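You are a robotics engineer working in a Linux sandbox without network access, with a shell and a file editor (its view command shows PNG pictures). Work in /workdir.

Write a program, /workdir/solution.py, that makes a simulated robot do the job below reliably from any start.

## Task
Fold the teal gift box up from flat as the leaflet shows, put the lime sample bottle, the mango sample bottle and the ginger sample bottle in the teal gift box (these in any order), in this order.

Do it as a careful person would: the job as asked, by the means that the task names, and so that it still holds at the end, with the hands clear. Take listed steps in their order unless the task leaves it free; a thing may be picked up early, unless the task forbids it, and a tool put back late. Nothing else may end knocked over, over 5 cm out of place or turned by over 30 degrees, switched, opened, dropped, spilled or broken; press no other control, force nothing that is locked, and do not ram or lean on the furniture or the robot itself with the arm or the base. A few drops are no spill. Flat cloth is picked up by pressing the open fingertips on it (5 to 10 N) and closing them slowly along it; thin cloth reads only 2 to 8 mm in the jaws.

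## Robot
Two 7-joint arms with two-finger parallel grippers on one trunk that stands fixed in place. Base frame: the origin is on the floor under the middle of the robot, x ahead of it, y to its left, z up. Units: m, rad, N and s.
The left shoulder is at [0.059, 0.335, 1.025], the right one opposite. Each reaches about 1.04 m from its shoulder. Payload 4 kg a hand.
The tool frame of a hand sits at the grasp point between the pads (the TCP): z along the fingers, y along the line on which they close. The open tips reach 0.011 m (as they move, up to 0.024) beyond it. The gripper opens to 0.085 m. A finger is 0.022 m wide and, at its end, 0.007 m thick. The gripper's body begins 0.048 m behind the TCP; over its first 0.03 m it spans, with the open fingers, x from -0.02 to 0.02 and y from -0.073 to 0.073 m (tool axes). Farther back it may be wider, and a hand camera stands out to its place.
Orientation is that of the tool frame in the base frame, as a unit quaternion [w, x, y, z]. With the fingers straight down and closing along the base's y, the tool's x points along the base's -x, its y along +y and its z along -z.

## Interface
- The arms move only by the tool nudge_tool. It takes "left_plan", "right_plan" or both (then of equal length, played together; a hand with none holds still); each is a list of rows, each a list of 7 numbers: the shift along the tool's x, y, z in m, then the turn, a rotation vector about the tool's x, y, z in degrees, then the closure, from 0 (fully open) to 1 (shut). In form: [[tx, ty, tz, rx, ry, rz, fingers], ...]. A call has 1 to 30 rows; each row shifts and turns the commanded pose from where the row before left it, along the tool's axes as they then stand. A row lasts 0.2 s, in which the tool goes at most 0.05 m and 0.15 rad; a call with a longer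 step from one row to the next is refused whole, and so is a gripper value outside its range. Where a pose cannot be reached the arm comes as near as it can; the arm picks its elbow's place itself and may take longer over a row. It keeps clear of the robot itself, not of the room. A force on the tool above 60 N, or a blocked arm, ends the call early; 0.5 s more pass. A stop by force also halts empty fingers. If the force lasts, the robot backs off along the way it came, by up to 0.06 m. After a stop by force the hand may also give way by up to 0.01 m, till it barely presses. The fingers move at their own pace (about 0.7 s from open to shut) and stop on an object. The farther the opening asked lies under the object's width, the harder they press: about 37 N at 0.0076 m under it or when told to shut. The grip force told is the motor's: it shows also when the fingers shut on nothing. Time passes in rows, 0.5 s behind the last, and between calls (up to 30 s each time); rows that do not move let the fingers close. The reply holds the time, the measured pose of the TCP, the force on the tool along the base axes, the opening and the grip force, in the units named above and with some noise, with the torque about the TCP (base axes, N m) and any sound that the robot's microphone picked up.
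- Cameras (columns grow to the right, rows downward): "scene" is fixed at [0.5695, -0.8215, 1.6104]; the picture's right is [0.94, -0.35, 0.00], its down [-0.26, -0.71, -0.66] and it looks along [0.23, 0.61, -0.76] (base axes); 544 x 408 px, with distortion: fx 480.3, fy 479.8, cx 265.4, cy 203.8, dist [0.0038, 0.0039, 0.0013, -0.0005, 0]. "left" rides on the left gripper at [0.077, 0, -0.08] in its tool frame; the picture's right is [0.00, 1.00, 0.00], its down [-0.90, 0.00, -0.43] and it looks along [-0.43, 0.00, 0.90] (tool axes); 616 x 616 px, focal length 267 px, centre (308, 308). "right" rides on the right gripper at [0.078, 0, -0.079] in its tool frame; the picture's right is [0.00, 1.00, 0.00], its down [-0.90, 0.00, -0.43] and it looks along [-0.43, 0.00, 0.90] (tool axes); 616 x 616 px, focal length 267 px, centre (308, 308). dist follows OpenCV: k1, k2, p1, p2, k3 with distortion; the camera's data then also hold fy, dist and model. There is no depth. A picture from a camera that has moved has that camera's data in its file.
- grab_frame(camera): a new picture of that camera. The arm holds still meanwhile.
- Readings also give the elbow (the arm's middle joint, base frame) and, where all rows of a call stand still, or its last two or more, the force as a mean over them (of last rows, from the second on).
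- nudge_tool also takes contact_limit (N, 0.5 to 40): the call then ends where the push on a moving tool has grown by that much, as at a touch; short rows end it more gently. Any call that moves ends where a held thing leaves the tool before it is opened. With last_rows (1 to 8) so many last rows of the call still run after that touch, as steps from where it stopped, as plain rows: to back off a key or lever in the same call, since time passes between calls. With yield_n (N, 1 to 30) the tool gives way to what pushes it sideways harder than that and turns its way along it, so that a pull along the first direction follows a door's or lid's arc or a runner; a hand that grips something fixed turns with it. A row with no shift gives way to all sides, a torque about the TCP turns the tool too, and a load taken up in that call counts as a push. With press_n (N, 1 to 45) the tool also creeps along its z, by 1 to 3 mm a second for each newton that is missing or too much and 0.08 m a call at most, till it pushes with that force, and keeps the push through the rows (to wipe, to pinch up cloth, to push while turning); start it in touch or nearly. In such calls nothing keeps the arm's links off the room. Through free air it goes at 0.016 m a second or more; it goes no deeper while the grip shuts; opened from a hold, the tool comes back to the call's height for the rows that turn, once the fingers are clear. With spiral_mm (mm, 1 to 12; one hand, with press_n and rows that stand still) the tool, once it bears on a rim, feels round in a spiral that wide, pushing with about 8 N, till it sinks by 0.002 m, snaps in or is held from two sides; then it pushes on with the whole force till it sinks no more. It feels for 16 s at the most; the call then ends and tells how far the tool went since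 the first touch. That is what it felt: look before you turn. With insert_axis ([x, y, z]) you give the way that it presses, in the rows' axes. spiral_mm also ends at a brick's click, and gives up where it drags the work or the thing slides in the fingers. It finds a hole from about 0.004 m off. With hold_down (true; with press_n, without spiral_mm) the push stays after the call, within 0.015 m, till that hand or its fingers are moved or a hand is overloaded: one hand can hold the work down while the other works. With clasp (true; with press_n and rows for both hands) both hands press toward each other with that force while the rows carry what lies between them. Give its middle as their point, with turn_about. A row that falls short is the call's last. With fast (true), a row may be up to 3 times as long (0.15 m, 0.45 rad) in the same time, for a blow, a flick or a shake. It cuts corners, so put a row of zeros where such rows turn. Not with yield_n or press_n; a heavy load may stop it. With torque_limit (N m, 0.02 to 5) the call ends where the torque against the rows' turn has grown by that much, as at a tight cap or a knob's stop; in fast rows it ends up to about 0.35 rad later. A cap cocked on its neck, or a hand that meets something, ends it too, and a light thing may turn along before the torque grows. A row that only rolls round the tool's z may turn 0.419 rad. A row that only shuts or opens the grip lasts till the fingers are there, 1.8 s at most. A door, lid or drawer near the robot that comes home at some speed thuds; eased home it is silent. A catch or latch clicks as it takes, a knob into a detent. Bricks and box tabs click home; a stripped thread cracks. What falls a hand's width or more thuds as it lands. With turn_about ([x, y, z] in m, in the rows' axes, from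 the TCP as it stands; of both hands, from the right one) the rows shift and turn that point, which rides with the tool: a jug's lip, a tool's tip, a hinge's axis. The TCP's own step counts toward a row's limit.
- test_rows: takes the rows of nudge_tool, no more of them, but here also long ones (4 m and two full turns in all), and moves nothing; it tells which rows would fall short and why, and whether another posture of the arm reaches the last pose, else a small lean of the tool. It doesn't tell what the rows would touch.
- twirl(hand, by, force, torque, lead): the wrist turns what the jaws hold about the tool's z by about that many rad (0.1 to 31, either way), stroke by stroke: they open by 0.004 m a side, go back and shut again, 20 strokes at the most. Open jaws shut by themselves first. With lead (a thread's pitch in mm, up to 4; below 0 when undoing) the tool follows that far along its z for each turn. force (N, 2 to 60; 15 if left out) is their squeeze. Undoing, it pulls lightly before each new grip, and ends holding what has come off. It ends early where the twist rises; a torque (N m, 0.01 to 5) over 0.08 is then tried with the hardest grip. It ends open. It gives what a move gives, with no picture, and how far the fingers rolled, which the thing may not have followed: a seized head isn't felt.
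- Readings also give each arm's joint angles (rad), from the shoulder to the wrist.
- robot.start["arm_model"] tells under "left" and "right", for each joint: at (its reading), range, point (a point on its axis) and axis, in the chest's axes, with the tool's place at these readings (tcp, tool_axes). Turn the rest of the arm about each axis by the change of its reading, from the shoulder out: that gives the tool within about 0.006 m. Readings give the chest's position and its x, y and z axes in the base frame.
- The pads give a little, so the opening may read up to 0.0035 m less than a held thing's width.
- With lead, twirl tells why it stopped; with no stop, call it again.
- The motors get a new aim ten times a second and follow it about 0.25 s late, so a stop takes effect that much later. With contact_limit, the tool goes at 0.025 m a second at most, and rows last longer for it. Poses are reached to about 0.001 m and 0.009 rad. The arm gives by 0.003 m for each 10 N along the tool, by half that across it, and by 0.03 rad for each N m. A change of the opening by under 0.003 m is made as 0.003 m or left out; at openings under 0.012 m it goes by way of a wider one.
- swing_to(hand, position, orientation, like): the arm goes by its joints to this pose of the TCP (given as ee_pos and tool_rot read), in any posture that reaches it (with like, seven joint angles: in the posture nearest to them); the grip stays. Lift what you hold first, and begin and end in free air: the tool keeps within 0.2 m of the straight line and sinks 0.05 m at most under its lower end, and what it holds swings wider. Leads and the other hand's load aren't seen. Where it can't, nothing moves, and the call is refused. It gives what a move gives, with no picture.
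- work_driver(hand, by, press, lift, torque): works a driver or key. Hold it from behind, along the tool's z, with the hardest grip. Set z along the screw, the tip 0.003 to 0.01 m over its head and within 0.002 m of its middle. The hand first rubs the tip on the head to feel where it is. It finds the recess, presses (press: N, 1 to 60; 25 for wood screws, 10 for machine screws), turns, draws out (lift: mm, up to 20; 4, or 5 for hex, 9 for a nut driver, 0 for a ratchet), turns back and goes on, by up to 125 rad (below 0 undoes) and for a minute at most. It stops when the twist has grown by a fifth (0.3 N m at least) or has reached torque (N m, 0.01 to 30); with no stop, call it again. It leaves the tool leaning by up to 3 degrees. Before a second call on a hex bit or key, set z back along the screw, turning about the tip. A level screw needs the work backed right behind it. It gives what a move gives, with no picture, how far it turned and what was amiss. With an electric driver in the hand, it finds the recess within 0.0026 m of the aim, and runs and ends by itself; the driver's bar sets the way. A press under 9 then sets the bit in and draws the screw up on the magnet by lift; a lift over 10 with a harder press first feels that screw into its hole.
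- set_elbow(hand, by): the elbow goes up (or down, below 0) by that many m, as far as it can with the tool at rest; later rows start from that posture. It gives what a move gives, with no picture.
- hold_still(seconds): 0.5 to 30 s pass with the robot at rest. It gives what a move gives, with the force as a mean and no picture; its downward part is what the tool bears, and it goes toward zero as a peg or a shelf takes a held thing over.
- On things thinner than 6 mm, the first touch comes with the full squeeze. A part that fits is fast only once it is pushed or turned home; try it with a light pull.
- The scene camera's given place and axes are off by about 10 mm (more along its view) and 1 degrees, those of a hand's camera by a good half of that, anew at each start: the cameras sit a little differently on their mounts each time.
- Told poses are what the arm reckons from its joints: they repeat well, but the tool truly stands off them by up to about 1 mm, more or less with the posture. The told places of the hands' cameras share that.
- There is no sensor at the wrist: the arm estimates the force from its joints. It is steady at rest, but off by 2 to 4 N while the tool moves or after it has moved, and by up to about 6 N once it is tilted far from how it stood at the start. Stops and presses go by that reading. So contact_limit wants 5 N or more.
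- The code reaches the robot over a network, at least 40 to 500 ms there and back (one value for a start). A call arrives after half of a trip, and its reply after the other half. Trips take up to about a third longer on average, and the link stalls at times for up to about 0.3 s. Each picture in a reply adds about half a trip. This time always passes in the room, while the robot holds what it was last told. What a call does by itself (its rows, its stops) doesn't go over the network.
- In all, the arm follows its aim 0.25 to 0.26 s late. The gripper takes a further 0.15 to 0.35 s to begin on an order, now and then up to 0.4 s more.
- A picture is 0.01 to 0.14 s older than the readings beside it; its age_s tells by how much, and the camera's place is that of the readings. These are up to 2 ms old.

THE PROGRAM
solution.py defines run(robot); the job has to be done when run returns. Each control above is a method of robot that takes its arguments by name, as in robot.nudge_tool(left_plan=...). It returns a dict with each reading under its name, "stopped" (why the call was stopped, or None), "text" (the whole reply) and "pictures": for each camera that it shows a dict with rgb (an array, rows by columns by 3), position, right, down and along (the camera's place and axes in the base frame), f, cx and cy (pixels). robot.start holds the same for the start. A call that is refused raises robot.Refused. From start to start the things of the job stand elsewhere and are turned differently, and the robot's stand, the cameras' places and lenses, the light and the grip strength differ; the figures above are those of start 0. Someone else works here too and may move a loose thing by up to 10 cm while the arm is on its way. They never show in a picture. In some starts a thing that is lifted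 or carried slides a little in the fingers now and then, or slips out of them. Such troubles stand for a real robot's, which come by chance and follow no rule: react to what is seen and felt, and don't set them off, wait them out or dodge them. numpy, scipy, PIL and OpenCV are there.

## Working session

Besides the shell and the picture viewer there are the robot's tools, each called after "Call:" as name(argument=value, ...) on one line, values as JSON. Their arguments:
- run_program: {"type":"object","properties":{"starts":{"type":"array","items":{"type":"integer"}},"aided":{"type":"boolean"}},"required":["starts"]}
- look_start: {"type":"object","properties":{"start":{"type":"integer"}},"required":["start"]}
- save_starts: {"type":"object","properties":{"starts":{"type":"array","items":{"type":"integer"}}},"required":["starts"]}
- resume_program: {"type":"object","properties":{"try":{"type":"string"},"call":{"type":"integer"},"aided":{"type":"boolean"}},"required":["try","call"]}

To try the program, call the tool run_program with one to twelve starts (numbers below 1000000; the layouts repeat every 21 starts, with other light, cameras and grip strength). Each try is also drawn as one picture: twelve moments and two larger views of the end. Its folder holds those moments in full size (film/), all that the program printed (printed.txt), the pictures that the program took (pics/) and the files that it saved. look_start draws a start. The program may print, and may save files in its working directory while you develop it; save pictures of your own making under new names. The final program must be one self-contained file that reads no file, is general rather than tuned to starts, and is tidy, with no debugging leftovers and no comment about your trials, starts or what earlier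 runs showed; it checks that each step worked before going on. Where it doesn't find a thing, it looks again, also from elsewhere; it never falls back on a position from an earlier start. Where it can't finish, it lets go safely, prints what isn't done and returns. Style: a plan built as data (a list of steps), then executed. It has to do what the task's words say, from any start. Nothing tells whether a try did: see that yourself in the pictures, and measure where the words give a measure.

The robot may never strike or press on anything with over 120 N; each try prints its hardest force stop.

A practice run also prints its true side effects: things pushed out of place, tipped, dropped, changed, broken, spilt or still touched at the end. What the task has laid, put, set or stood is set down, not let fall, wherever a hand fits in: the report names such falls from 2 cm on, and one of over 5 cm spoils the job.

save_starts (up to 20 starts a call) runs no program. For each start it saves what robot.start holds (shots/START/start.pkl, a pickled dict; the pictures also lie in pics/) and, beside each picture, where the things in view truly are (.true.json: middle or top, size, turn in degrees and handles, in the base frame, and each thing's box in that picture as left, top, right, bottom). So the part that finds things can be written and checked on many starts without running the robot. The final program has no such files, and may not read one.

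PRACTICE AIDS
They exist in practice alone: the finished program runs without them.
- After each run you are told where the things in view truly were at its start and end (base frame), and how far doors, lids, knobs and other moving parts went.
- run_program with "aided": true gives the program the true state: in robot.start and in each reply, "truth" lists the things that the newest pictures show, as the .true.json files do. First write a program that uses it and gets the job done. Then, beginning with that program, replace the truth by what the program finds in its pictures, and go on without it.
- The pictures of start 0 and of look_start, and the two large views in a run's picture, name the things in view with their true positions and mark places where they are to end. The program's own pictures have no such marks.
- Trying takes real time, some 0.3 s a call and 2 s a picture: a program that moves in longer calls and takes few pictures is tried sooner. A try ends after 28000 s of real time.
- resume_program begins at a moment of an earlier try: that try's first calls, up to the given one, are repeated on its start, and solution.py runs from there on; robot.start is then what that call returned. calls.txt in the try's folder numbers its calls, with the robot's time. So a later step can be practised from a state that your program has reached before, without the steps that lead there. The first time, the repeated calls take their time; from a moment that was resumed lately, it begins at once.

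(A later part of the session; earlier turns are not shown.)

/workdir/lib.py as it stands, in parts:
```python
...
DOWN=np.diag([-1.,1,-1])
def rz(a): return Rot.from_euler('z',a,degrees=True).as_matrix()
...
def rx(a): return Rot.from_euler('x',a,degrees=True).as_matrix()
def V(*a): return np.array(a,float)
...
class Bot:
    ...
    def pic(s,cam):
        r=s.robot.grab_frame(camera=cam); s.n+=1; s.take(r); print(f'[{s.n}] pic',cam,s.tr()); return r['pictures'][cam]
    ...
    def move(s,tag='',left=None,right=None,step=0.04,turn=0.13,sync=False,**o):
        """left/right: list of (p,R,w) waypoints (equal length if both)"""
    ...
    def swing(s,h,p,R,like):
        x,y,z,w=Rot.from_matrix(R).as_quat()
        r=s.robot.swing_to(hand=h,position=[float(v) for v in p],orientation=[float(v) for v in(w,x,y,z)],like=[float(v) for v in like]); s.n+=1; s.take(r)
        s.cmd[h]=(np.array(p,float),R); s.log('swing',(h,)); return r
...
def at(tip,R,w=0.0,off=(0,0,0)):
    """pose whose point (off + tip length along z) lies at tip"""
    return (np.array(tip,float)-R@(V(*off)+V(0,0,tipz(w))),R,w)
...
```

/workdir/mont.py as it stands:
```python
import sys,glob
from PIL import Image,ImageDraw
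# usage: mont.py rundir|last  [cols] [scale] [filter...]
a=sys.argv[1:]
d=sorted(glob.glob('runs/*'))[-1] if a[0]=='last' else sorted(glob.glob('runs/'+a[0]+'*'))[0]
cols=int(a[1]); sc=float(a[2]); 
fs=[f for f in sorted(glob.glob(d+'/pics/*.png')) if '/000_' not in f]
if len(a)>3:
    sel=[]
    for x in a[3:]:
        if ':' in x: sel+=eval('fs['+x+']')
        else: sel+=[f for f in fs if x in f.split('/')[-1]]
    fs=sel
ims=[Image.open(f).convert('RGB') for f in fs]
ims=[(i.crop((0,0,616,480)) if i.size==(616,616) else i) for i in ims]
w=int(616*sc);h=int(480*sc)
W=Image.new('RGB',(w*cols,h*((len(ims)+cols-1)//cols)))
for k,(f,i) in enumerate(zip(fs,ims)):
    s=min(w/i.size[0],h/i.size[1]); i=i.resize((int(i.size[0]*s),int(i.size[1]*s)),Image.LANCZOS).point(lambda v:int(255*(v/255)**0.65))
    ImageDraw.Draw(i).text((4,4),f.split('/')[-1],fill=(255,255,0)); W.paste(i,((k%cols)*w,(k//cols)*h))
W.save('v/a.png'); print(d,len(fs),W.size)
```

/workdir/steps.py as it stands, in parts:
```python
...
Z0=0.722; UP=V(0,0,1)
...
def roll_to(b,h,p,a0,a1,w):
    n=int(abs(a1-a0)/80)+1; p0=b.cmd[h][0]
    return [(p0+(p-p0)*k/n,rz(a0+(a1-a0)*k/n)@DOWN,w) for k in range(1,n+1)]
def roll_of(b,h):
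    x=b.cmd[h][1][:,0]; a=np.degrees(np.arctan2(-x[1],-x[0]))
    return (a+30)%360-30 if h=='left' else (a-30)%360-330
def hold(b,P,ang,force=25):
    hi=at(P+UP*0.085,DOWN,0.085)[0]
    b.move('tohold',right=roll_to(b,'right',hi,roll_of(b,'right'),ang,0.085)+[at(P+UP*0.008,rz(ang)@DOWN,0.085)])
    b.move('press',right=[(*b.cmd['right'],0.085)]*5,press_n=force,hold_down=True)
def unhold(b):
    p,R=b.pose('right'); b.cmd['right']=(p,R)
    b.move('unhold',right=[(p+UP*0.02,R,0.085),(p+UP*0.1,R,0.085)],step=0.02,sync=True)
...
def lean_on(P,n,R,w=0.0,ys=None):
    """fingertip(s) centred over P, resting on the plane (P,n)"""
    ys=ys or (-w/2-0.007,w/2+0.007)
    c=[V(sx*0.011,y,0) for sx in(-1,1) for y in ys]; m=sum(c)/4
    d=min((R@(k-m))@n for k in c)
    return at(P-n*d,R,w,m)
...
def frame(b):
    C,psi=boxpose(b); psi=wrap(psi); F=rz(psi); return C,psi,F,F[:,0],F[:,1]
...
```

View /workdir/v/a.png

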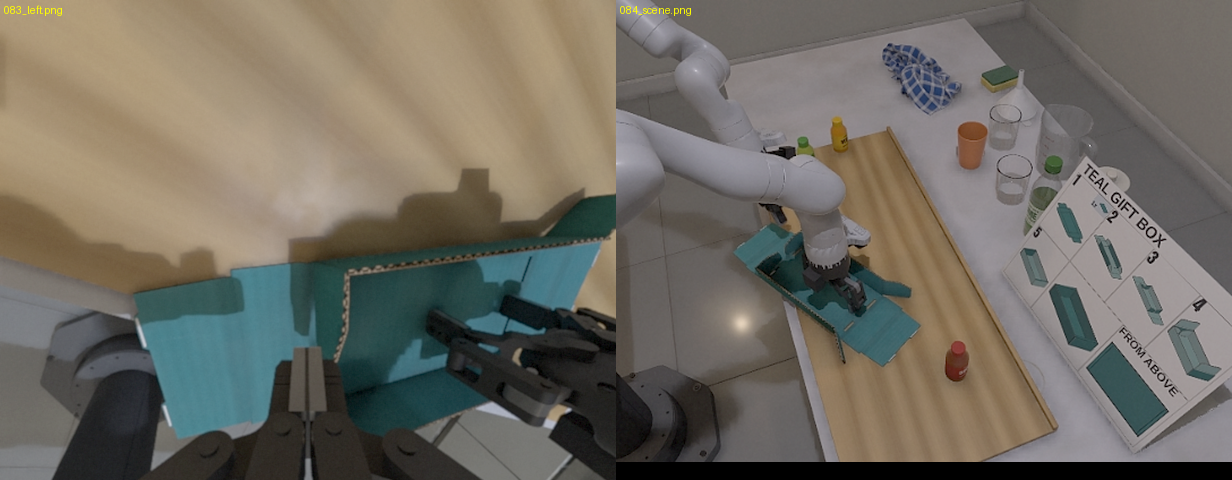

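```bash
cd /workdir && tail -3 runs/015_start0/calls.txt && cat >> steps.py <<'E'
def flap(b):
    C,psi,F,X,Y=frame(b)
    O=C+Y*0.1134+UP*0.0015
    pt=lambda u,z: O+Y*u+UP*z
    R=lambda t: F@rx(-t)@rz(180)@DOWN
    def lift(a,t,r=0.088):
        a=np.radians(a); d=Y*np.cos(a)+UP*np.sin(a); n=Y*np.sin(a)-UP*np.cos(a)
        return lean_on(O+r*d+0.0015*n,n,R(t))
    b.move('out',left=[at(pt(0.135,0.10),R(20)),at(pt(0.135,0.03),R(58)),at(pt(0.125,-0.02),R(58)),at(pt(0.088,-0.02),R(58))])
    b.move('l30',left=[lift(a,58) for a in(0,10,20,30)],step=0.015)
    b.move('l60',left=[lift(a,t) for a,t in((40,54),(50,50),(60,45))],step=0.015)
    b.pic('left')
    b.move('l80',left=[lift(a,t) for a,t in((70,40),(80,35))],step=0.015)
    b.move('l90',left=[lift(90,30,0.083)],step=0.015)
    b.pic('left')
    W=0.036
    def roll(f,t,r,w=W):
        a=np.radians(f); d=-Y*np.sin(a)+UP*np.cos(a); n=Y*np.cos(a)+UP*np.sin(a)
        H=pt(-0.0066*min(1,f/90),0.048)
        return lean_on(H+r*d+0.0015*n,n,R(t),w,(w/2,w/2+0.007))
    b.move('open',left=[roll(0,30,0.035)]*3)
    for f,t,r in((15,30,0.035),(30,30,0.034),(45,30,0.033),(60,28,0.031),(75,26,0.029),(90,24,0.027)):
        b.move(f'r{f}',left=[roll(f,t,r)],step=0.005)
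        if f%45==0: b.pic('left')
E
cat > solution.py <<'E'
import sys; sys.path.insert(0,'/workdir')
from steps import *
def run(robot):
    b=Bot(robot)
    b.pic('scene')
    flap(b)
    b.pic('scene')
E
```

```text
60 144.5 s nudge_tool
61 144.9 s grab_frame
62 145.6 s grab_frame
```

Call:
resume_program(try="runs/015_start0", call=62, aided=true)

```text
start 0: the program ran to its end; ended at 171 s after 18 calls; force stops 0; side effects: gift tray is still touched; gift tray right inner is still touched; picture: runs/016_start0/film.png
truly, at the start (base frame, m): teal gift box middle [0.675, -0.165, 0.723], turned -90.0 degrees; lime sample bottle middle [0.672, 0.194, 0.768], turned -5.0 degrees; teal gift box inside top [0.679, -0.165, 0.725], turned -90.0 degrees; mango sample bottle middle [0.768, 0.238, 0.768], turned 52.0 degrees; ginger sample bottle middle [0.791, -0.437, 0.768], turned 42.0 degrees; teal gift box front wall middle [0.589, -0.165, 0.723], turned to 0.0 degrees (shut 90.0, open 0.0); teal gift box right front ear middle [0.591, -0.302, 0.723], turned to 0.0 degrees (shut 90.0, open 0.0); teal gift box right outer wall middle [0.675, -0.303, 0.723], turned to 0.0 degrees (shut 90.0, open 0.0); teal gift box right wall top middle [0.675, -0.33, 0.723], turned to 0.0 degrees (shut 90.0, open 0.0); teal gift box right inner wall middle [0.675, -0.357, 0.723], turned to 0.0 degrees (shut 90.0, open 0.0); teal gift box left front ear middle [0.591, -0.028, 0.723], turned to 0.0 degrees (shut 90.0, open 0.0); teal gift box left inner wall middle [0.675, 0.026, 0.723], turned to 0.0 degrees (shut 90.0, open 0.0); bamboo board middle [0.73, -0.165, 0.722], turned -90.0 degrees; teal gift box left outer wall middle [0.675, -0.028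, 0.723], turned to 0.0 degrees (shut 90.0, open 0.0); teal gift box left wall top middle [0.675, 0.0, 0.723], turned to 0.0 degrees (shut 90.0, open 0.0); teal gift box back wall middle [0.761, -0.165, 0.723], turned to 0.0 degrees (shut 90.0, open 0.0)
truly, at the end (base frame, m): teal gift box middle [0.613, -0.167, 0.723], turned 120.0 degrees; lime sample bottle middle [0.673, 0.194, 0.768], turned -5.0 degrees; teal gift box inside top [0.61, -0.169, 0.725], turned 120.0 degrees; mango sample bottle middle [0.769, 0.238, 0.768], turned 52.0 degrees; ginger sample bottle middle [0.792, -0.437, 0.768], turned 42.0 degrees; teal gift box right wall top middle [0.558, -0.072, 0.772], turned to 72.9 degrees (shut 90.0, open 0.0); teal gift box right inner wall middle [0.572, -0.095, 0.775], turned to 12.5 degrees (shut 90.0, open 0.0); teal gift box right outer wall middle [0.556, -0.069, 0.748], turned to 90.8 degrees (shut 90.0, open 0.0); teal gift box right back ear middle [0.526, -0.094, 0.75], turned to 97.4 degrees (shut 90.0, open 0.0); teal gift box right front ear middle [0.593, -0.055, 0.75], turned to 97.5 degrees (shut 90.0, open 0.0); teal gift box back wall middle [0.557, -0.199, 0.747], turned to 81.4 degrees (shut 90.0, open 0.0); teal gift box front wall middle [0.669, -0.134, 0.747], turned to 81.3 degrees (shut 90.0, open 0.0); teal gift box left outer wall middle [0.682, -0.286, 0.724], turned to 0.2 degrees (shut 90.0, open 0.0); bamboo board middle [0.731, -0.165, 0.722], turned -90.0 degrees; teal gift box left back ear middle [0.61, -0.321, 0.744], turned to -35.2 degrees (shut 90.0, open 0.0); teal gift box left front ear middle [0.748, -0.241, 0.744], turned to -33.7 degrees (shut 90.0, open 0.0)
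truly, parts that move: teal gift box front wall turns from 90 (shut) to 0 (open) degrees: 0 at the start, 0 to 87 on the way, 81.3 at the end; teal gift box right front ear turns from 90 (shut) to 0 (open) degrees: 0 at the start, -34.1 to 169.9 on the way, 97.5 at the end; teal gift box right outer wall turns from 90 (shut) to 0 (open) degrees: 0 at the start, 0 to 92.6 on the way, 90.8 at the end; teal gift box right wall top turns from 90 (shut) to 0 (open) degrees: 0 at the start, 0 to 72.9 on the way, 72.9 at the end; teal gift box right inner wall turns from 90 (shut) to 0 (open) degrees: 0 at the start, 0 to 12.6 on the way, 12.5 at the end; teal gift box left front ear turns from 90 (shut) to 0 (open) degrees: 0 at the start, -34.1 to 0 on the way, -33.7 at the end; teal gift box left inner wall turns from 90 (shut) to 0 (open) degrees: 0 at the start, 0 to 0 on the way, -0 at the end; teal gift box left outer wall turns from 90 (shut) to 0 (open) degrees: 0 at the start, 0 to 0.3 on the way, 0.2 at the end
```

```bash
cd /workdir && ./lg 260 && python3 mont.py last 3 0.8 -5:
```

```text
11:57:59
runs/016_start0
[1] pic scene (612,-167,723 y210 t0) F=81 B=81 rfe=88 rbe=90 lfe=-34 lbe=-35 
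[2] 149.7 out: L e(-0.7,-0.6,0.1;0.4) F[-0.4, 2.0, -1.7] w0.0 q[-0.3 1.4 -0.7 2.2 0.4 -0.7 -0.6]  | (612,-167,723 y210 t0) F=81 B=81 rfe=88 lfe=-34 lbe=-35 rO=2 rT=1 rI=1 
[3] 151.8 l30: L e(-0.8,0.0,0.3;0.2) F[-0.9, 0.0, -4.2] w0.0 q[-0.3 1.2 -0.8 2.2 0.3 -0.7 -0.6]  | (612,-167,723 y210 t0) F=81 B=81 rfe=88 rbe=90 lfe=-34 lbe=-35 rO=27 rT=8 rI=6 
[4] 154.0 l60: L e(-0.6,0.6,-0.2;0.3) F[1.3, 1.3, -0.3] w0.0 q[-0.1 0.9 -0.7 2.1 -0.0 -0.3 -0.7]  | (612,-167,723 y210 t0) F=81 B=81 rfe=88 rbe=90 lfe=-34 lbe=-35 rO=54 rT=7 rI=6 
[5] pic left (612,-167,723 y210 t0) F=81 B=81 rfe=88 rbe=90 lfe=-34 lbe=-35 rO=54 rT=7 rI=6 
[6] 156.4 l80: L e(-0.1,0.6,0.0;0.3) F[-1.0, 1.5, 1.6] w0.0 q[0.2 0.8 -0.5 1.8 -0.2 0.1 -0.8]  | (613,-167,723 y210 t0) F=81 B=81 rfe=88 rbe=90 lfe=-34 lbe=-35 rO=75 rT=6 rI=5 
[7] 157.8 l90: L e(-0.7,1.0,0.1;0.3) F[-0.2, 0.7, -0.6] w0.0 q[0.3 0.8 -0.3 1.7 -0.2 0.2 -0.9]  | (613,-167,723 y210 t0) F=81 B=81 rfe=88 rbe=90 lfe=-34 lbe=-35 rO=85 rT=5 rI=4 
[8] pic left (613,-167,723 y210 t0) F=81 B=81 rfe=88 rbe=90 lfe=-34 lbe=-35 rO=85 rT=5 rI=4 
[9] 160.1 open: L e(-0.5,0.0,0.4;0.1) F[0.5, 1.8, -1.6] w36.1 q[0.3 0.8 -0.3 1.8 -0.2 0.2 -0.8]  | (613,-167,723 y210 t0) F=81 B=81 rfe=89 rbe=90 lfe=-34 lbe=-35 rO=87 rT=4 rI=4 
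[10] 161.6 r15: L e(-0.6,0.5,-0.2;0.2) F[-1.5, 4.8, 0.9] w35.7 q[0.3 0.8 -0.3 1.7 -0.2 0.2 -0.9]  | (613,-167,723 y210 t0) F=81 B=81 rfe=90 rbe=90 lfe=-34 lbe=-35 rO=90 rT=8 rI=6 
[11] 163.1 r30: L e(-0.3,0.2,1.0;0.1) F[-1.0, 3.0, 2.4] w36.1 q[0.4 0.8 -0.3 1.7 -0.2 0.2 -0.9]  | (613,-167,723 y210 t0) F=81 B=81 rfe=106 rbe=107 lfe=-34 lbe=-35 rO=93 rT=14 rI=12 
[12] 164.6 r45: L e(-0.4,0.5,1.7;0.2) F[2.0, 2.2, 4.1] w36.1 q[0.4 0.8 -0.3 1.7 -0.2 0.2 -0.9]  | (613,-167,723 y210 t0) F=81 B=81 rfe=106 rbe=107 lfe=-34 lbe=-35 rO=93 rT=29 rI=13 
[13] pic left (613,-167,723 y210 t0) F=81 B=81 rfe=106 rbe=107 lfe=-34 lbe=-35 rO=93 rT=29 rI=13 
[14] 166.5 r60: L e(0.3,-0.4,1.9;0.4) F[-0.8, 1.6, 6.4] w36.1 q[0.4 0.8 -0.3 1.6 -0.2 0.3 -0.9]  | (613,-167,723 y210 t0) F=81 B=81 rfe=105 rbe=106 lfe=-34 lbe=-35 rO=92 rT=46 rI=13 
[15] 167.8 r75: L e(0.4,-0.5,3.1;0.3) F[1.4, 1.2, 5.7] w36.3 q[0.5 0.8 -0.2 1.6 -0.2 0.3 -0.9]  | (613,-167,723 y210 t0) F=81 B=81 rfe=100 rbe=101 lfe=-34 lbe=-35 rO=92 rT=58 rI=13 
[16] 169.1 r90: L e(0.8,-1.0,2.6;0.6) F[0.3, -0.8, 5.3] w36.3 q[0.5 0.9 -0.2 1.6 -0.2 0.3 -0.9]  | (613,-167,723 y210 t0) F=81 B=81 rfe=98 rbe=98 lfe=-34 lbe=-35 rO=91 rT=71 rI=12 
[17] pic left (613,-167,723 y210 t0) F=81 B=81 rfe=98 rbe=98 lfe=-34 lbe=-35 rO=91 rT=72 rI=12 
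[18] pic scene (613,-167,723 y210 t0) F=81 B=81 rfe=98 rbe=98 lfe=-34 lbe=-35 rO=91 rT=72 rI=12 
runs/016_start0 5 (1476, 768)
```

View /workdir/v/a.png

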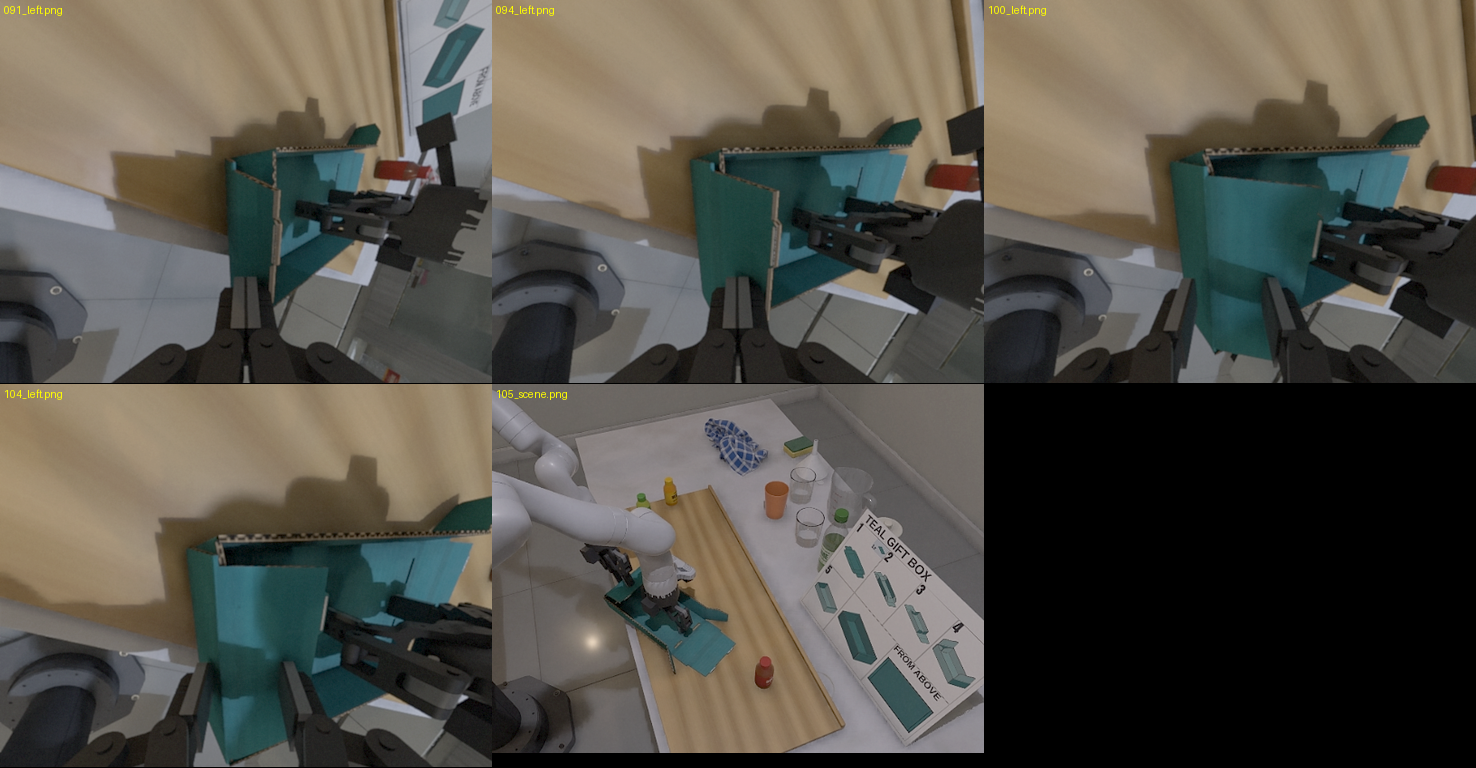

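```bash
cd /workdir && tail -1 runs/016_start0/calls.txt && cat >> steps.py <<'E'
def tuck(b):
    C,psi,F,X,Y=frame(b)
    O=C+Y*0.1134+UP*0.0015
    pt=lambda u,z: O+Y*u+UP*z
    R=lambda t: F@rx(-t)@rz(180)@DOWN
    def g(u,z,t,w): return at(pt(u/1e3,z/1e3),R(t),w/1e3,(0,w/2e3,0))
    for k,a in enumerate([(-31,40,20,36),(-31,30,15,36),(-30,24,10,32),(-24,21,5,26),(-17,19,0,20),(-11,18,0,15)]):
        b.move(str(a),left=[g(*a)],step=0.004)
        if k in(1,3,5): b.pic('left')
    p,Rr,w=g(-8,18,0,9.5)
    b.move('shut',left=[(p,Rr,w)]*3)
    b.move('shut',left=[(p,Rr,0)]*3)
    b.pic('left')
    b.move('open',left=[(p+UP*0.003,Rr,0.035)])
    b.move('up',left=[(p+UP*0.06,Rr,0.035)])
    b.pic('left')
E
cat > solution.py <<'E'
import sys; sys.path.insert(0,'/workdir')
from steps import *
def run(robot):
    b=Bot(robot)
    b.pic('scene')
    tuck(b)
    b.pic('scene')
E
```

```text
80 170.2 s grab_frame
```

Call:
resume_program(try="runs/016_start0", call=80, aided=true)

```text
start 0: the program ran to its end; ended at 192 s after 17 calls; force stops 0; side effects: gift tray is still touched; picture: runs/017_start0/film.png
truly, at the start (base frame, m): teal gift box middle [0.675, -0.165, 0.723], turned -90.0 degrees; lime sample bottle middle [0.672, 0.194, 0.768], turned -5.0 degrees; teal gift box inside top [0.679, -0.165, 0.725], turned -90.0 degrees; mango sample bottle middle [0.768, 0.238, 0.768], turned 52.0 degrees; ginger sample bottle middle [0.791, -0.437, 0.768], turned 42.0 degrees; teal gift box front wall middle [0.589, -0.165, 0.723], turned to 0.0 degrees (shut 90.0, open 0.0); teal gift box right front ear middle [0.591, -0.302, 0.723], turned to 0.0 degrees (shut 90.0, open 0.0); teal gift box right outer wall middle [0.675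, -0.303, 0.723], turned to 0.0 degrees (shut 90.0, open 0.0); teal gift box right wall top middle [0.675, -0.33, 0.723], turned to 0.0 degrees (shut 90.0, open 0.0); teal gift box right inner wall middle [0.675, -0.357, 0.723], turned to 0.0 degrees (shut 90.0, open 0.0); teal gift box left front ear middle [0.591, -0.028, 0.723], turned to 0.0 degrees (shut 90.0, open 0.0); teal gift box left inner wall middle [0.675, 0.026, 0.723], turned to 0.0 degrees (shut 90.0, open 0.0); bamboo board middle [0.73, -0.165, 0.722], turned -90.0 degrees; teal gift box left outer wall middle [0.675, -0.028, 0.723], turned to 0.0 degrees (shut 90.0, open 0.0); teal gift box left wall top middle [0.675, 0.0, 0.723], turned to 0.0 degrees (shut 90.0, open 0.0); teal gift box back wall middle [0.761, -0.165, 0.723], turned to 0.0 degrees (shut 90.0, open 0.0)
truly, at the end (base frame, m): teal gift box middle [0.613, -0.166, 0.723], turned 120.0 degrees; lime sample bottle middle [0.673, 0.194, 0.768], turned -5.0 degrees; teal gift box inside top [0.61, -0.168, 0.725], turned 120.0 degrees; mango sample bottle middle [0.769, 0.238, 0.768], turned 52.0 degrees; ginger sample bottle middle [0.792, -0.437, 0.768], turned 42.0 degrees; teal gift box right wall top middle [0.558, -0.071, 0.772], turned to 80.0 degrees (shut 90.0, open 0.0); teal gift box right inner wall middle [0.56, -0.074, 0.749], turned to 99.0 degrees (shut 90.0, open 0.0); teal gift box back wall middle [0.559, -0.197, 0.748], turned to 87.8 degrees (shut 90.0, open 0.0); teal gift box front wall middle [0.668, -0.135, 0.748], turned to 87.7 degrees (shut 90.0, open 0.0); teal gift box right outer wall middle [0.557, -0.068, 0.748], turned to 89.5 degrees (shut 90.0, open 0.0); teal gift box right front ear middle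 [0.589, -0.053, 0.747], turned to 89.5 degrees (shut 90.0, open 0.0); teal gift box left outer wall middle [0.682, -0.285, 0.724], turned to 0.2 degrees (shut 90.0, open 0.0); bamboo board middle [0.731, -0.165, 0.722], turned -90.0 degrees; teal gift box left front ear middle [0.747, -0.242, 0.746], turned to -33.7 degrees (shut 90.0, open 0.0); teal gift box left back ear middle [0.612, -0.319, 0.746], turned to -35.2 degrees (shut 90.0, open 0.0); teal gift box left wall top middle [0.696, -0.309, 0.724], turned to -0.0 degrees (shut 90.0, open 0.0)
truly, parts that move: teal gift box front wall turns from 90 (shut) to 0 (open) degrees: 0 at the start, 0 to 87.7 on the way, 87.7 at the end; teal gift box right front ear turns from 90 (shut) to 0 (open) degrees: 0 at the start, 0 to 106 on the way, 89.5 at the end; teal gift box right outer wall turns from 90 (shut) to 0 (open) degrees: 0 at the start, 0 to 92.6 on the way, 89.5 at the end; teal gift box right wall top turns from 90 (shut) to 0 (open) degrees: 0 at the start, 0 to 90.7 on the way, 80 at the end; teal gift box right inner wall turns from 90 (shut) to 0 (open) degrees: 0 at the start, 0 to 100.4 on the way, 99 at the end; teal gift box left front ear turns from 90 (shut) to 0 (open) degrees: 0 at the start, -34 to 0 on the way, -33.7 at the end; teal gift box left inner wall turns from 90 (shut) to 0 (open) degrees: 0 at the start, 0 to 0 on the way, 0 at the end; teal gift box left outer wall turns from 90 (shut) to 0 (open) degrees: 0 at the start, 0 to 0.2 on the way, 0.2 at the end
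```

```bash
cd /workdir && ./lg 260 && python3 mont.py last 3 0.8 -6:
```

```text
12:01:36
runs/017_start0
[1] pic scene (613,-167,723 y210 t0) F=81 B=81 rfe=97 rbe=97 lfe=-34 lbe=-35 rO=91 rT=73 rI=12 
[2] 172.5 (-31, 40, 20, 36): L e(-0.2,-0.6,1.9;0.3) F[-0.9, -1.0, 4.8] w36.3 q[0.6 0.9 -0.1 1.5 -0.2 0.5 -1.0]  | (613,-167,723 y210 t0) F=82 B=82 rfe=98 rbe=98 lfe=-34 lbe=-35 rO=91 rT=75 rI=32 
[3] 174.0 (-31, 30, 15, 36): L e(-0.4,0.2,1.0;0.3) F[1.6, 0.0, 3.6] w36.3 q[0.6 0.9 -0.0 1.4 -0.1 0.6 -1.0]  | (613,-167,723 y210 t0) F=83 B=83 rfe=95 rbe=95 lfe=-34 lbe=-35 rO=91 rT=76 rI=51 
[4] pic left (613,-167,723 y210 t0) F=83 B=83 rfe=95 rbe=95 lfe=-34 lbe=-35 rO=91 rT=77 rI=51 
[5] 176.5 (-30, 24, 10, 32): L e(-0.7,-0.3,-0.8;0.7) F[1.4, 0.0, 5.2] w32.4 q[0.7 1.0 0.0 1.2 -0.1 0.8 -1.1]  | (613,-167,723 y210 t0) F=84 B=84 rfe=92 rbe=92 lfe=-34 lbe=-35 rO=89 rT=85 rI=54 
[6] 178.1 (-24, 21, 5, 26): L e(-1.0,0.7,-1.8;0.5) F[1.0, -1.2, 1.7] w26.9 q[0.7 1.0 0.0 1.1 -0.1 0.9 -1.1]  | (613,-166,723 y210 t0) F=84 B=84 rfe=89 rbe=89 lfe=-34 lbe=-35 rO=88 rT=90 rI=60 
[7] pic left (613,-166,723 y210 t0) F=84 B=84 rfe=89 rbe=89 lfe=-34 lbe=-35 rO=88 rT=90 rI=60 
[8] 180.3 (-17, 19, 0, 20): L e(-0.3,-0.2,-1.6;0.4) F[2.1, -2.3, 2.9] w20.0 q[0.7 1.1 0.1 1.0 -0.1 1.1 -1.2]  | (613,-166,723 y210 t0) F=84 B=84 rfe=89 rbe=89 lfe=-34 lbe=-35 rO=89 rT=91 rI=71 
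[9] 182.0 (-11, 18, 0, 15): L e(1.3,-2.2,-0.4;0.7) F[4.4, -6.6, 0.5] w17.9 q[0.7 1.1 0.1 1.0 -0.1 1.0 -1.1]  | (613,-166,723 y210 t0) F=84 B=85 rfe=89 rbe=89 lfe=-34 lbe=-35 rO=88 rT=85 rI=80 
[10] pic left (613,-166,723 y210 t0) F=84 B=85 rfe=89 rbe=89 lfe=-34 lbe=-35 rO=88 rT=85 rI=80 
[11] 184.9 shut: L e(-0.2,0.6,-0.7;0.6) F[2.1, -2.1, -0.4] w9.7 q[0.7 1.1 0.1 1.0 -0.1 1.1 -1.2] stopped in row 3 (left hand): the held thing left the tool; the commanded pose is now the measured one | (613,-166,723 y210 t0) F=84 B=84 rfe=90 rbe=90 lfe=-34 lbe
[12] 186.4 shut: L e(-0.2,0.6,-0.7;0.2) F[-0.6, 0.0, -0.5] w9.7 q[0.7 1.1 0.1 1.0 -0.1 1.1 -1.2]  | (613,-166,723 y210 t0) F=84 B=84 rfe=90 rbe=90 lfe=-34 lbe=-35 rO=90 rT=80 rI=100 
[13] pic left (613,-166,723 y210 t0) F=84 B=84 rfe=90 rbe=90 lfe=-34 lbe=-35 rO=90 rT=80 rI=100 
[14] 188.8 open: L e(-0.1,0.1,0.5;0.1) F[1.1, -0.1, 0.6] w35.2 q[0.7 1.1 0.1 1.0 -0.1 1.1 -1.2] heard: click, click | (613,-166,723 y210 t0) F=88 B=88 rfe=90 rbe=90 lfe=-34 lbe=-35 rO=90 rT=80 rI=99 
[15] 190.1 up: L e(-0.2,0.4,0.6;0.1) F[-1.4, -0.1, 1.7] w35.2 q[0.7 1.0 0.1 1.0 -0.1 1.2 -1.2]  | (613,-166,723 y210 t0) F=88 B=88 rfe=90 rbe=90 lfe=-34 lbe=-35 rO=90 rT=80 rI=99 
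[16] pic left (613,-166,723 y210 t0) F=88 B=88 rfe=90 rbe=90 lfe=-34 lbe=-35 rO=90 rT=80 rI=99 
[17] pic scene (613,-166,723 y210 t0) F=88 B=88 rfe=90 rbe=90 lfe=-34 lbe=-35 rO=90 rT=80 rI=99 
runs/017_start0 6 (1476, 768)
```

View /workdir/v/a.png

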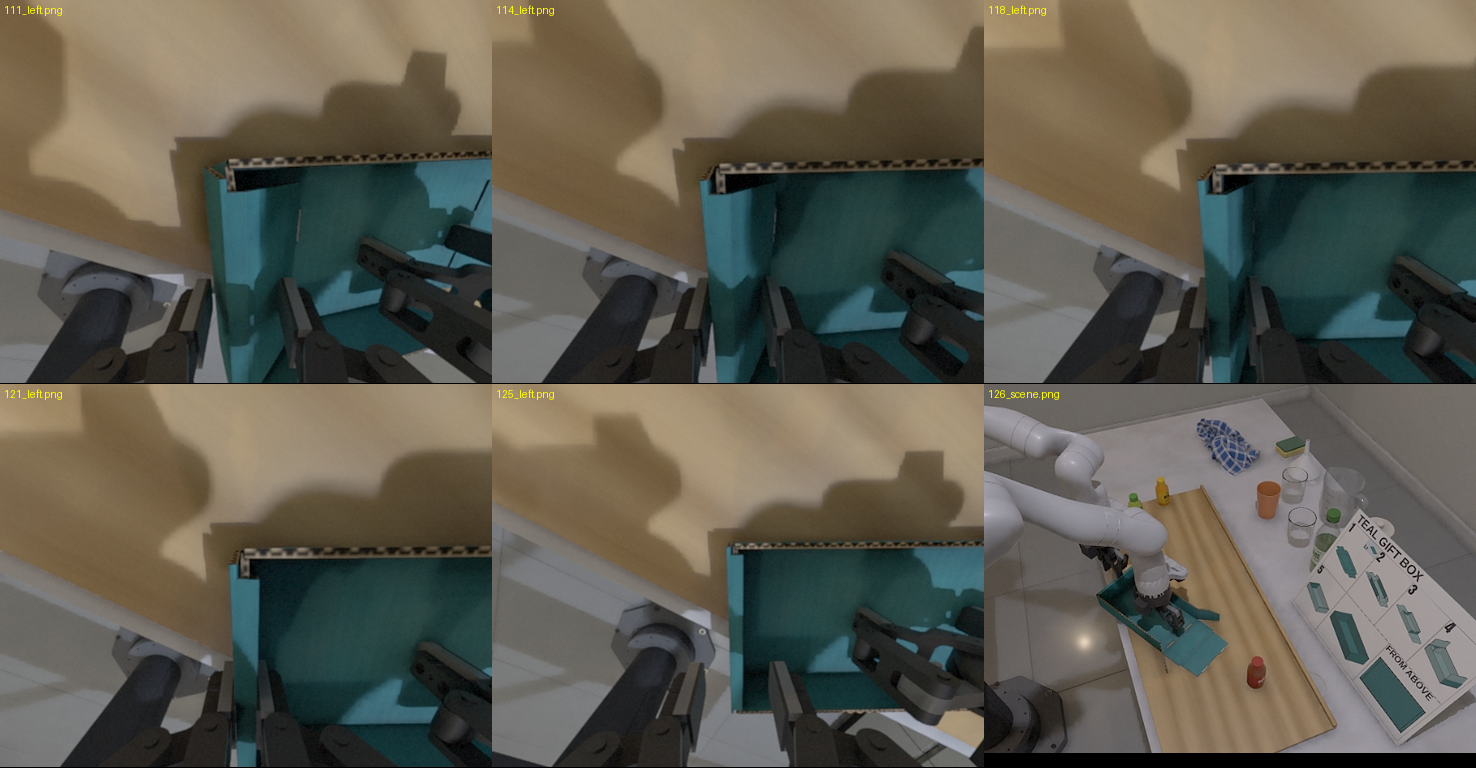

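```bash
cd /workdir && tail -1 runs/017_start0/calls.txt && cat >> steps.py <<'E'
def pinch_turn(b,by,to,via=None,a_off=-270):
    """turn so that the box's yaw changes by `by`"""
    C,psi,F,X,Y=frame(b); a0=psi+a_off
    g=lambda C,a,z,w: at(C-rz(psi+a)[:,0]*0.0615+UP*z,rz(a0+a)@DOWN,w)
    b.move('topinch',right=roll_to(b,'right',g(C,0,0.1,0.04)[0],roll_of(b,'right'),a0,0.04)+[g(C,0,0.02,0.04)])
    b.move('pinch',right=[g(C,0,0.02,0.0)])
    via=to if via is None else via
    b.move('turn',right=[g(via,0,0.021,0)]+[g(via,a,0.021,0) for a in np.linspace(0,by,int(abs(by)/7)+2)[1:]]+[g(to,by,0.02,0)],step=0.015)
    b.move('open',right=[g(to,by,0.023,0.04)])
    b.move('up',right=[g(to,by,0.11,0.04)],sync=True)
def ears2(b,top=175):
    C,psi,F,X,Y=frame(b)
    R=F@rx(-20)@rz(180)@DOWN
    for s in(-1,1):
        H=C+X*s*0.0615+Y*0.110+UP*0.018
        def arc(a,r=0.036,dz=0):
            a=np.radians(a); d=Y*np.cos(a)-s*X*np.sin(a); n=s*X*np.cos(a)+Y*np.sin(a)
            return lean_on(H+r*d+0.0015*n+UP*dz,n,R)
        if s<0: b.swing('left',*arc(-70,dz=0.14)[:2],[0.3,0.7,-0.25,1.7,0,0.5,-1.0])
        b.move('ear',left=[arc(-70,dz=0.05)]+[arc(a) for a in np.linspace(-70,top,14)])
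        b.move('back',left=[arc(a) for a in range(150,59,-30)]+[arc(60,dz=0.05)])
def end(b):
    C,psi,F,X,Y=frame(b)
    O=C+Y*0.1134+UP*0.0015
    pt=lambda u,z: O+Y*u+UP*z
    R=lambda t: F@rx(-t)@rz(180)@DOWN
    def lift(a,t,r=0.088):
        a=np.radians(a); d=Y*np.cos(a)+UP*np.sin(a); n=Y*np.sin(a)-UP*np.cos(a)
        return lean_on(O+r*d+0.0015*n,n,R(t))
    def roll(f,t,r,w=0.036):
        a=np.radians(f); d=-Y*np.sin(a)+UP*np.cos(a); n=Y*np.cos(a)+UP*np.sin(a)
        H=pt(-0.0066*min(1,f/90),0.048)
        return lean_on(H+r*d+0.0015*n,n,R(t),w,(w/2,w/2+0.007))
    def g(u,z,t,w): return at(pt(u/1e3,z/1e3),R(t),w/1e3,(0,w/2e3,0))
    b.move('out',left=[at(pt(0.135,0.10),R(20)),at(pt(0.135,0.03),R(58)),at(pt(0.125,-0.02),R(58)),at(pt(0.088,-0.02),R(58))])
    b.move('lift',left=[lift(a,np.interp(a,[30,80],[58,35])) for a in range(0,81,10)]+[lift(90,30,0.083)],step=0.015)
    b.move('open',left=[roll(0,30,0.035)]*3)
    b.move('roll',left=[roll(*a) for a in((15,30,0.035),(30,30,0.034),(45,30,0.033),(60,28,0.031),(75,26,0.029),(90,24,0.027))]+[g(-31,40,20,36),g(-31,30,15,36)],step=0.005)
    b.move('tuck',left=[g(*a) for a in[(-30,24,10,32),(-24,21,5,26),(-17,19,0,20)]],step=0.002)
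    p,Rr,w=g(-8,18,0,9.5)
    b.move('tuck',left=[(p,Rr,0.02)])
    b.move('shut',left=[(p,Rr,0)])
    b.move('open',left=[(p+UP*0.003,Rr,0.035)])
    b.move('up',left=[(p+UP*0.06,Rr,0.035)])
E
cat > solution.py <<'E'
import sys; sys.path.insert(0,'/workdir')
from steps import *
def run(robot):
    b=Bot(robot)
    b.pic('scene')
    C,psi,F,X,Y=frame(b)
    R=b.cmd['left'][1]
    b.move('over',left=[at(C+Y*0.11+UP*0.075,R,0)]*5+[at(C+Y*0.11+UP*0.055,R,0)])
    b.move('presstop',left=[at(C+Y*0.11+UP*0.055,R,0)]*10,press_n=12)
    b.move('off',left=[at(C+Y*0.11+UP*0.075,R,0),at(C+Y*0.25+UP*0.2,R,0)],sync=True)
    unhold(b)
    pinch_turn(b,-180,V(0.61,C[1],Z0),V(0.58,C[1],Z0),-90)
    b.pic('scene')
    C,psi,F,X,Y=frame(b)
    hold(b,C-Y*0.040,psi-180)
    ears2(b)
    end(b)
    b.pic('left')
    b.move('off',left=[at(C+Y*0.25+UP*0.2,R,0)],sync=True)
    unhold(b)
    b.pic('right')
    b.pic('scene')
E
```

```text
97 191.1 s grab_frame
```

Call:
resume_program(try="runs/017_start0", call=97, aided=true)

```text
start 0: the program ran to its end; ended at 272 s after 33 calls; force stops 0; side effects: none; picture: runs/018_start0/film.png
truly, at the start (base frame, m): teal gift box middle [0.675, -0.165, 0.723], turned -90.0 degrees; lime sample bottle middle [0.672, 0.194, 0.768], turned -5.0 degrees; teal gift box inside top [0.679, -0.165, 0.725], turned -90.0 degrees; mango sample bottle middle [0.768, 0.238, 0.768], turned 52.0 degrees; ginger sample bottle middle [0.791, -0.437, 0.768], turned 42.0 degrees; teal gift box front wall middle [0.589, -0.165, 0.723], turned to 0.0 degrees (shut 90.0, open 0.0); teal gift box right front ear middle [0.591, -0.302, 0.723], turned to 0.0 degrees (shut 90.0, open 0.0); teal gift box right outer wall middle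 [0.675, -0.303, 0.723], turned to 0.0 degrees (shut 90.0, open 0.0); teal gift box right wall top middle [0.675, -0.33, 0.723], turned to 0.0 degrees (shut 90.0, open 0.0); teal gift box right inner wall middle [0.675, -0.357, 0.723], turned to 0.0 degrees (shut 90.0, open 0.0); teal gift box left front ear middle [0.591, -0.028, 0.723], turned to 0.0 degrees (shut 90.0, open 0.0); teal gift box left inner wall middle [0.675, 0.026, 0.723], turned to 0.0 degrees (shut 90.0, open 0.0); bamboo board middle [0.73, -0.165, 0.722], turned -90.0 degrees; teal gift box left outer wall middle [0.675, -0.028, 0.723], turned to 0.0 degrees (shut 90.0, open 0.0); teal gift box left wall top middle [0.675, 0.0, 0.723], turned to 0.0 degrees (shut 90.0, open 0.0); teal gift box back wall middle [0.761, -0.165, 0.723], turned to 0.0 degrees (shut 90.0, open 0.0)
truly, at the end (base frame, m): teal gift box middle [0.612, -0.166, 0.723], turned -60.0 degrees; teal gift box inside top [0.615, -0.164, 0.725], turned -60.0 degrees; mango sample bottle middle [0.769, 0.238, 0.768], turned 52.0 degrees; ginger sample bottle middle [0.792, -0.437, 0.768], turned 42.0 degrees; teal gift box right wall top middle [0.666, -0.262, 0.771], turned to 94.9 degrees (shut 90.0, open 0.0); teal gift box right inner wall middle [0.665, -0.259, 0.747], turned to 84.3 degrees (shut 90.0, open 0.0); teal gift box right outer wall middle [0.668, -0.265, 0.748], turned to 89.4 degrees (shut 90.0, open 0.0); teal gift box back wall middle [0.665, -0.136, 0.748], turned to 89.9 degrees (shut 90.0, open 0.0); teal gift box front wall middle [0.558, -0.197, 0.748], turned to 88.4 degrees (shut 90.0, open 0.0); teal gift box right back ear middle [0.696, -0.245, 0.746], turned to 89.5 degrees (shut 90.0, open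 0.0); bamboo board middle [0.731, -0.165, 0.722], turned -90.0 degrees; teal gift box left inner wall middle [0.551, -0.06, 0.782], turned to 34.7 degrees (shut 90.0, open 0.0); teal gift box left front ear middle [0.526, -0.088, 0.747], turned to 88.9 degrees (shut 90.0, open 0.0); teal gift box left back ear middle [0.587, -0.053, 0.746], turned to 89.1 degrees (shut 90.0, open 0.0); teal gift box left outer wall middle [0.548, -0.055, 0.742], turned to 51.4 degrees (shut 90.0, open 0.0); teal gift box left wall top middle [0.541, -0.043, 0.764], turned to 56.3 degrees (shut 90.0, open 0.0)
truly, parts that move: teal gift box front wall turns from 90 (shut) to 0 (open) degrees: 0 at the start, 0 to 88.4 on the way, 88.4 at the end; teal gift box right front ear turns from 90 (shut) to 0 (open) degrees: 0 at the start, 0 to 98 on the way, 89.5 at the end; teal gift box right outer wall turns from 90 (shut) to 0 (open) degrees: 0 at the start, 0 to 91.4 on the way, 89.4 at the end; teal gift box right wall top turns from 90 (shut) to 0 (open) degrees: 0 at the start, 0 to 94.9 on the way, 94.9 at the end; teal gift box right inner wall turns from 90 (shut) to 0 (open) degrees: 0 at the start, 0 to 100.4 on the way, 84.3 at the end; teal gift box left front ear turns from 90 (shut) to 0 (open) degrees: 0 at the start, -33.7 to 172 on the way, 88.9 at the end; teal gift box left inner wall turns from 90 (shut) to 0 (open) degrees: 0 at the start, 0 to 70.4 on the way, 34.7 at the end; teal gift box left outer wall turns from 90 (shut) to 0 (open) degrees: 0 at the start, 0 to 90.5 on the way, 51.4 at the end
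```

```bash
cd /workdir && ./lg 260 && python3 mont.py last 2 1.0 -4:
```

```text
12:06:25
runs/018_start0
[1] pic scene (614,-166,723 y210 t0) F=88 B=88 rfe=90 rbe=90 lfe=-34 lbe=-35 rO=90 rT=80 rI=99 
[2] 194.2 over: L e(-0.2,-0.1,-0.4;0.0) F[1.1, 0.4, 0.7] w0.0 q[0.7 1.0 0.1 1.0 -0.1 1.1 -1.2]  | (614,-166,723 y210 t0) F=88 B=88 rfe=90 rbe=90 lfe=-34 lbe=-35 rO=90 rT=80 rI=99 
[3] 197.1 presstop: L e(1.0,-0.9,-3.8;0.4) F[-1.2, 0.7, 11.4] w0.0 q[0.7 1.0 0.1 1.0 -0.1 1.1 -1.2]  | (614,-166,723 y210 t0) F=88 B=88 rfe=90 rbe=90 lfe=-34 lbe=-35 rO=90 rT=80 rI=99 
[4] 200.0 off: L e(-1.5,-0.5,-8.0;0.3) F[1.8, 2.5, 1.2] w0.0 q[0.6 0.6 0.1 1.4 -0.1 1.1 -1.1]  | (614,-166,723 y210 t0) F=88 B=88 rbe=90 lfe=-34 lbe=-35 rO=90 rI=98 
[5] 201.9 unhold: R e(-3.7,-0.5,-15.4;0.5) F[-0.3, 0.9, -1.6] w85.1 q[0.1 0.9 -0.3 1.3 0.3 1.0 0.1]  | (614,-166,723 y210 t0) F=88 B=88 rbe=90 lfe=-34 lbe=-35 rO=90 rT=80 rI=98 
[6] 206.1 topinch: R e(-0.1,-0.9,0.5;0.3) F[-0.3, -0.3, 0.8] w40.5 q[-0.1 0.9 -0.6 1.6 0.7 0.9 1.3]  | (614,-166,723 y210 t0) F=88 B=88 rfe=90 rbe=90 lbe=-35 rO=90 rT=80 rI=98 
[7] 207.7 pinch: R e(0.6,-0.1,1.1;0.2) F[0.0, 0.4, 0.9] w2.8 q[-0.1 0.9 -0.6 1.6 0.7 0.9 1.3]  | (614,-166,724 y210 t0) F=88 B=90 rfe=90 rbe=90 lbe=-35 rO=90 rT=80 rI=98 
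[8] 214.7 turn: R e(-0.6,-0.1,0.1;0.3) F[-1.7, 1.2, -0.9] w2.8 q[0.4 1.0 0.2 1.2 -0.2 1.0 -1.3]  | (589,-166,724 y30 t0) F=88 B=90 rfe=90 rbe=90 lbe=-35 rO=90 rT=80 rI=98 
[9] 216.0 turn: R e(-0.1,0.6,0.8;0.1) F[-3.1, -0.5, 0.6] w2.8 q[0.4 1.0 0.2 1.1 -0.2 1.0 -1.3]  | (610,-166,724 y30 t0) F=88 B=90 rfe=90 rbe=90 lbe=-35 rO=90 rT=80 rI=98 
[10] 217.6 open: R e(-0.5,0.6,0.4;0.1) F[-2.3, -0.6, 0.3] w40.0 q[0.4 1.0 0.2 1.1 -0.2 1.0 -1.3]  | (609,-166,723 y30 t0) F=88 B=90 rfe=90 rbe=90 lbe=-35 rO=90 rT=80 rI=98 
[11] 219.1 up: R e(-0.7,0.1,0.5;0.1) F[0.9, 1.5, -1.9] w40.0 q[0.4 0.9 0.2 1.0 -0.2 1.2 -1.3]  | (609,-166,723 y30 t0) F=88 B=90 rfe=90 rbe=90 lbe=-35 rO=90 rT=80 rI=98 
[12] pic scene (609,-166,723 y30 t0) F=88 B=90 rfe=90 rbe=90 lbe=-35 rO=90 rT=80 rI=98 
[13] 224.0 tohold: R e(-0.2,0.5,0.7;0.3) F[1.9, 0.4, -1.2] w85.1 q[0.1 1.0 -0.2 1.3 0.2 0.9 0.2]  | (609,-166,723 y30 t0) F=88 B=90 rfe=90 rbe=90 lfe=-34 lbe=-35 rO=90 rT=80 rI=98 
[14] 225.9 press: R e(1.8,0.9,-4.2;2.1) F[-6.9, -0.9, 22.3] w85.6 q[0.2 1.0 -0.1 1.3 0.2 0.8 0.1]  | (610,-166,723 y30 t0) F=88 B=90 rfe=90 rbe=90 lfe=-34 lbe=-35 rO=89 rT=94 rI=85 
[15] 229.2 swing: L e(-0.0,0.4,0.2;0.3) F[0.6, 0.4, 1.9] w0.0 q[0.7 0.6 -0.1 1.6 -0.0 0.6 -1.3]  | (610,-166,723 y30 t0) F=88 B=90 rfe=90 rbe=90 lfe=-34 lbe=-35 rO=89 rT=95 rI=84 
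[16] 233.8 ear: L e(0.9,1.1,-0.5;0.1) F[2.2, 2.5, 0.7] w0.0 q[0.6 0.9 -0.2 1.5 0.0 0.4 -1.2]  | (610,-166,723 y30 t0) F=88 B=90 rfe=90 rbe=90 lfe=172 rO=89 rT=95 rI=84 
[17] 235.9 back: L e(0.1,0.5,-0.2;0.1) F[1.3, 0.2, 0.6] w0.0 q[0.5 0.7 -0.2 1.7 -0.0 0.4 -1.2]  | (611,-166,723 y30 t0) F=88 B=90 rfe=90 rbe=90 lfe=90 rO=89 rT=95 rI=84 
[18] 240.7 ear: L e(-0.5,0.7,-0.2;0.2) F[-2.3, -0.5, 1.2] w0.0 q[0.5 1.0 -0.2 1.3 -0.0 0.5 -1.1]  | (611,-166,723 y30 t0) F=88 B=90 rfe=90 rbe=90 lfe=89 lbe=172 rO=89 rT=95 rI=84 
[19] 242.8 back: L e(-0.4,1.6,0.1;0.1) F[-0.1, -0.1, -0.7] w0.0 q[0.4 0.8 -0.3 1.6 0.0 0.5 -1.0]  | (611,-166,723 y30 t0) F=88 B=90 rfe=90 rbe=90 lfe=89 lbe=90 rO=89 rT=95 rI=84 
[20] 246.1 out: L e(-0.0,0.7,-0.1;0.2) F[0.7, 2.3, -0.3] w0.0 q[-0.3 1.4 -0.7 2.2 0.4 -0.7 -0.6]  | (612,-166,723 y30 t0) F=88 B=90 rfe=90 rbe=90 rO=89 rT=95 rI=84 lO=2 
[21] 250.6 lift: L e(-0.6,1.4,-0.2;0.3) F[-0.7, 2.9, -1.6] w0.0 q[0.3 0.8 -0.3 1.7 -0.2 0.2 -0.9]  | (612,-166,723 y30 t0) F=88 B=90 rfe=90 rbe=90 lfe=89 rO=89 rT=95 rI=84 lO=84 lT=6 lI=5 
[22] 252.3 open: L e(-0.5,1.4,-0.4;0.3) F[0.1, 1.3, -2.5] w35.7 q[0.3 0.8 -0.3 1.8 -0.2 0.2 -0.9]  | (612,-166,723 y30 t0) F=88 B=90 rfe=90 rbe=90 lfe=89 rO=89 rT=95 rI=84 lO=86 lT=4 lI=4 
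[23] 257.0 roll: L e(0.8,0.2,1.9;0.7) F[1.4, 2.2, 6.1] w36.3 q[0.6 0.9 -0.0 1.4 -0.1 0.6 -1.0]  | (612,-166,723 y30 t0) F=88 B=90 rbe=90 lfe=90 lbe=90 rO=89 rT=95 rI=84 lO=90 lT=100 lI=21 
[24] 259.9 tuck: L e(1.4,-1.3,2.2;0.7) F[3.2, 1.5, -1.1] w20.5 q[0.7 1.1 0.1 1.0 -0.1 1.0 -1.2] stopped in row 6 (left hand): the held thing left the tool; the commanded pose is now the measured one | (612,-166,723 y30 t0) F=88 B=90 rbe=90 lfe=90 lbe=90 rO=89 
[25] 261.0 tuck: L e(2.2,-3.1,3.3;0.5) F[4.5, -3.4, 2.3] w20.5 q[0.7 1.1 0.1 1.0 -0.1 1.0 -1.2]  | (612,-166,723 y30 t0) F=88 B=90 rbe=90 lfe=89 lbe=90 rO=89 rT=95 rI=84 lO=89 lT=98 lI=60 
[26] 262.5 shut: L e(2.0,-3.0,3.7;1.1) F[1.3, -1.9, 4.3] w17.9 q[0.7 1.0 0.1 1.1 -0.1 1.0 -1.2]  | (612,-166,723 y30 t0) F=88 B=90 rbe=90 lfe=89 lbe=90 rO=89 rT=95 rI=84 lO=89 lT=91 lI=70 
[27] 264.1 open: L e(-0.4,-0.4,0.9;0.2) F[2.4, -0.3, 3.6] w36.1 q[0.7 1.0 0.1 1.0 -0.1 1.0 -1.2]  | (612,-166,723 y30 t0) F=88 B=90 rbe=90 lfe=89 lbe=89 rO=89 rT=95 rI=84 lO=88 lT=90 lI=60 
[28] 265.6 up: L e(-0.0,0.5,-0.2;0.2) F[-1.0, -0.1, 2.6] w35.7 q[0.7 1.0 0.1 1.0 -0.1 1.2 -1.2]  | (612,-166,723 y30 t0) F=88 B=90 rfe=90 rbe=90 lfe=89 rO=89 rT=95 rI=84 lO=52 lT=56 lI=35 
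[29] pic left (612,-166,723 y30 t0) F=88 B=90 rbe=90 lfe=89 lbe=89 rO=89 rT=95 lO=52 lT=56 lI=35 
[30] 268.9 off: L e(0.1,-0.8,0.1;0.2) F[-0.2, -0.9, 2.5] w0.0 q[0.6 0.6 0.1 1.4 -0.0 1.2 -1.1]  | (612,-166,723 y30 t0) F=88 B=90 rbe=90 lfe=89 lbe=89 rO=89 rT=95 lO=52 lT=56 lI=35 
[31] 270.8 unhold: R e(-1.1,-4.4,-16.2;2.3) F[-1.2, 1.0, -1.2] w85.1 q[0.1 0.9 -0.2 1.3 0.2 1.0 0.2]  | (612,-166,723 y30 t0) F=88 B=90 rbe=90 lfe=89 lbe=89 rO=89 rT=95 lO=51 lT=56 lI=35 
[32] pic right (612,-166,723 y30 t0) F=88 B=90 rbe=90 lfe=89 lbe=89 rO=89 rT=95 rI=84 lO=51 lI=35 
[33] pic scene (612,-166,723 y30 t0) F=88 B=90 rbe=90 lfe=89 lbe=89 rO=89 rT=95 rI=84 lO=51 lT=56 lI=35 
runs/018_start0 4 (1232, 960)
```

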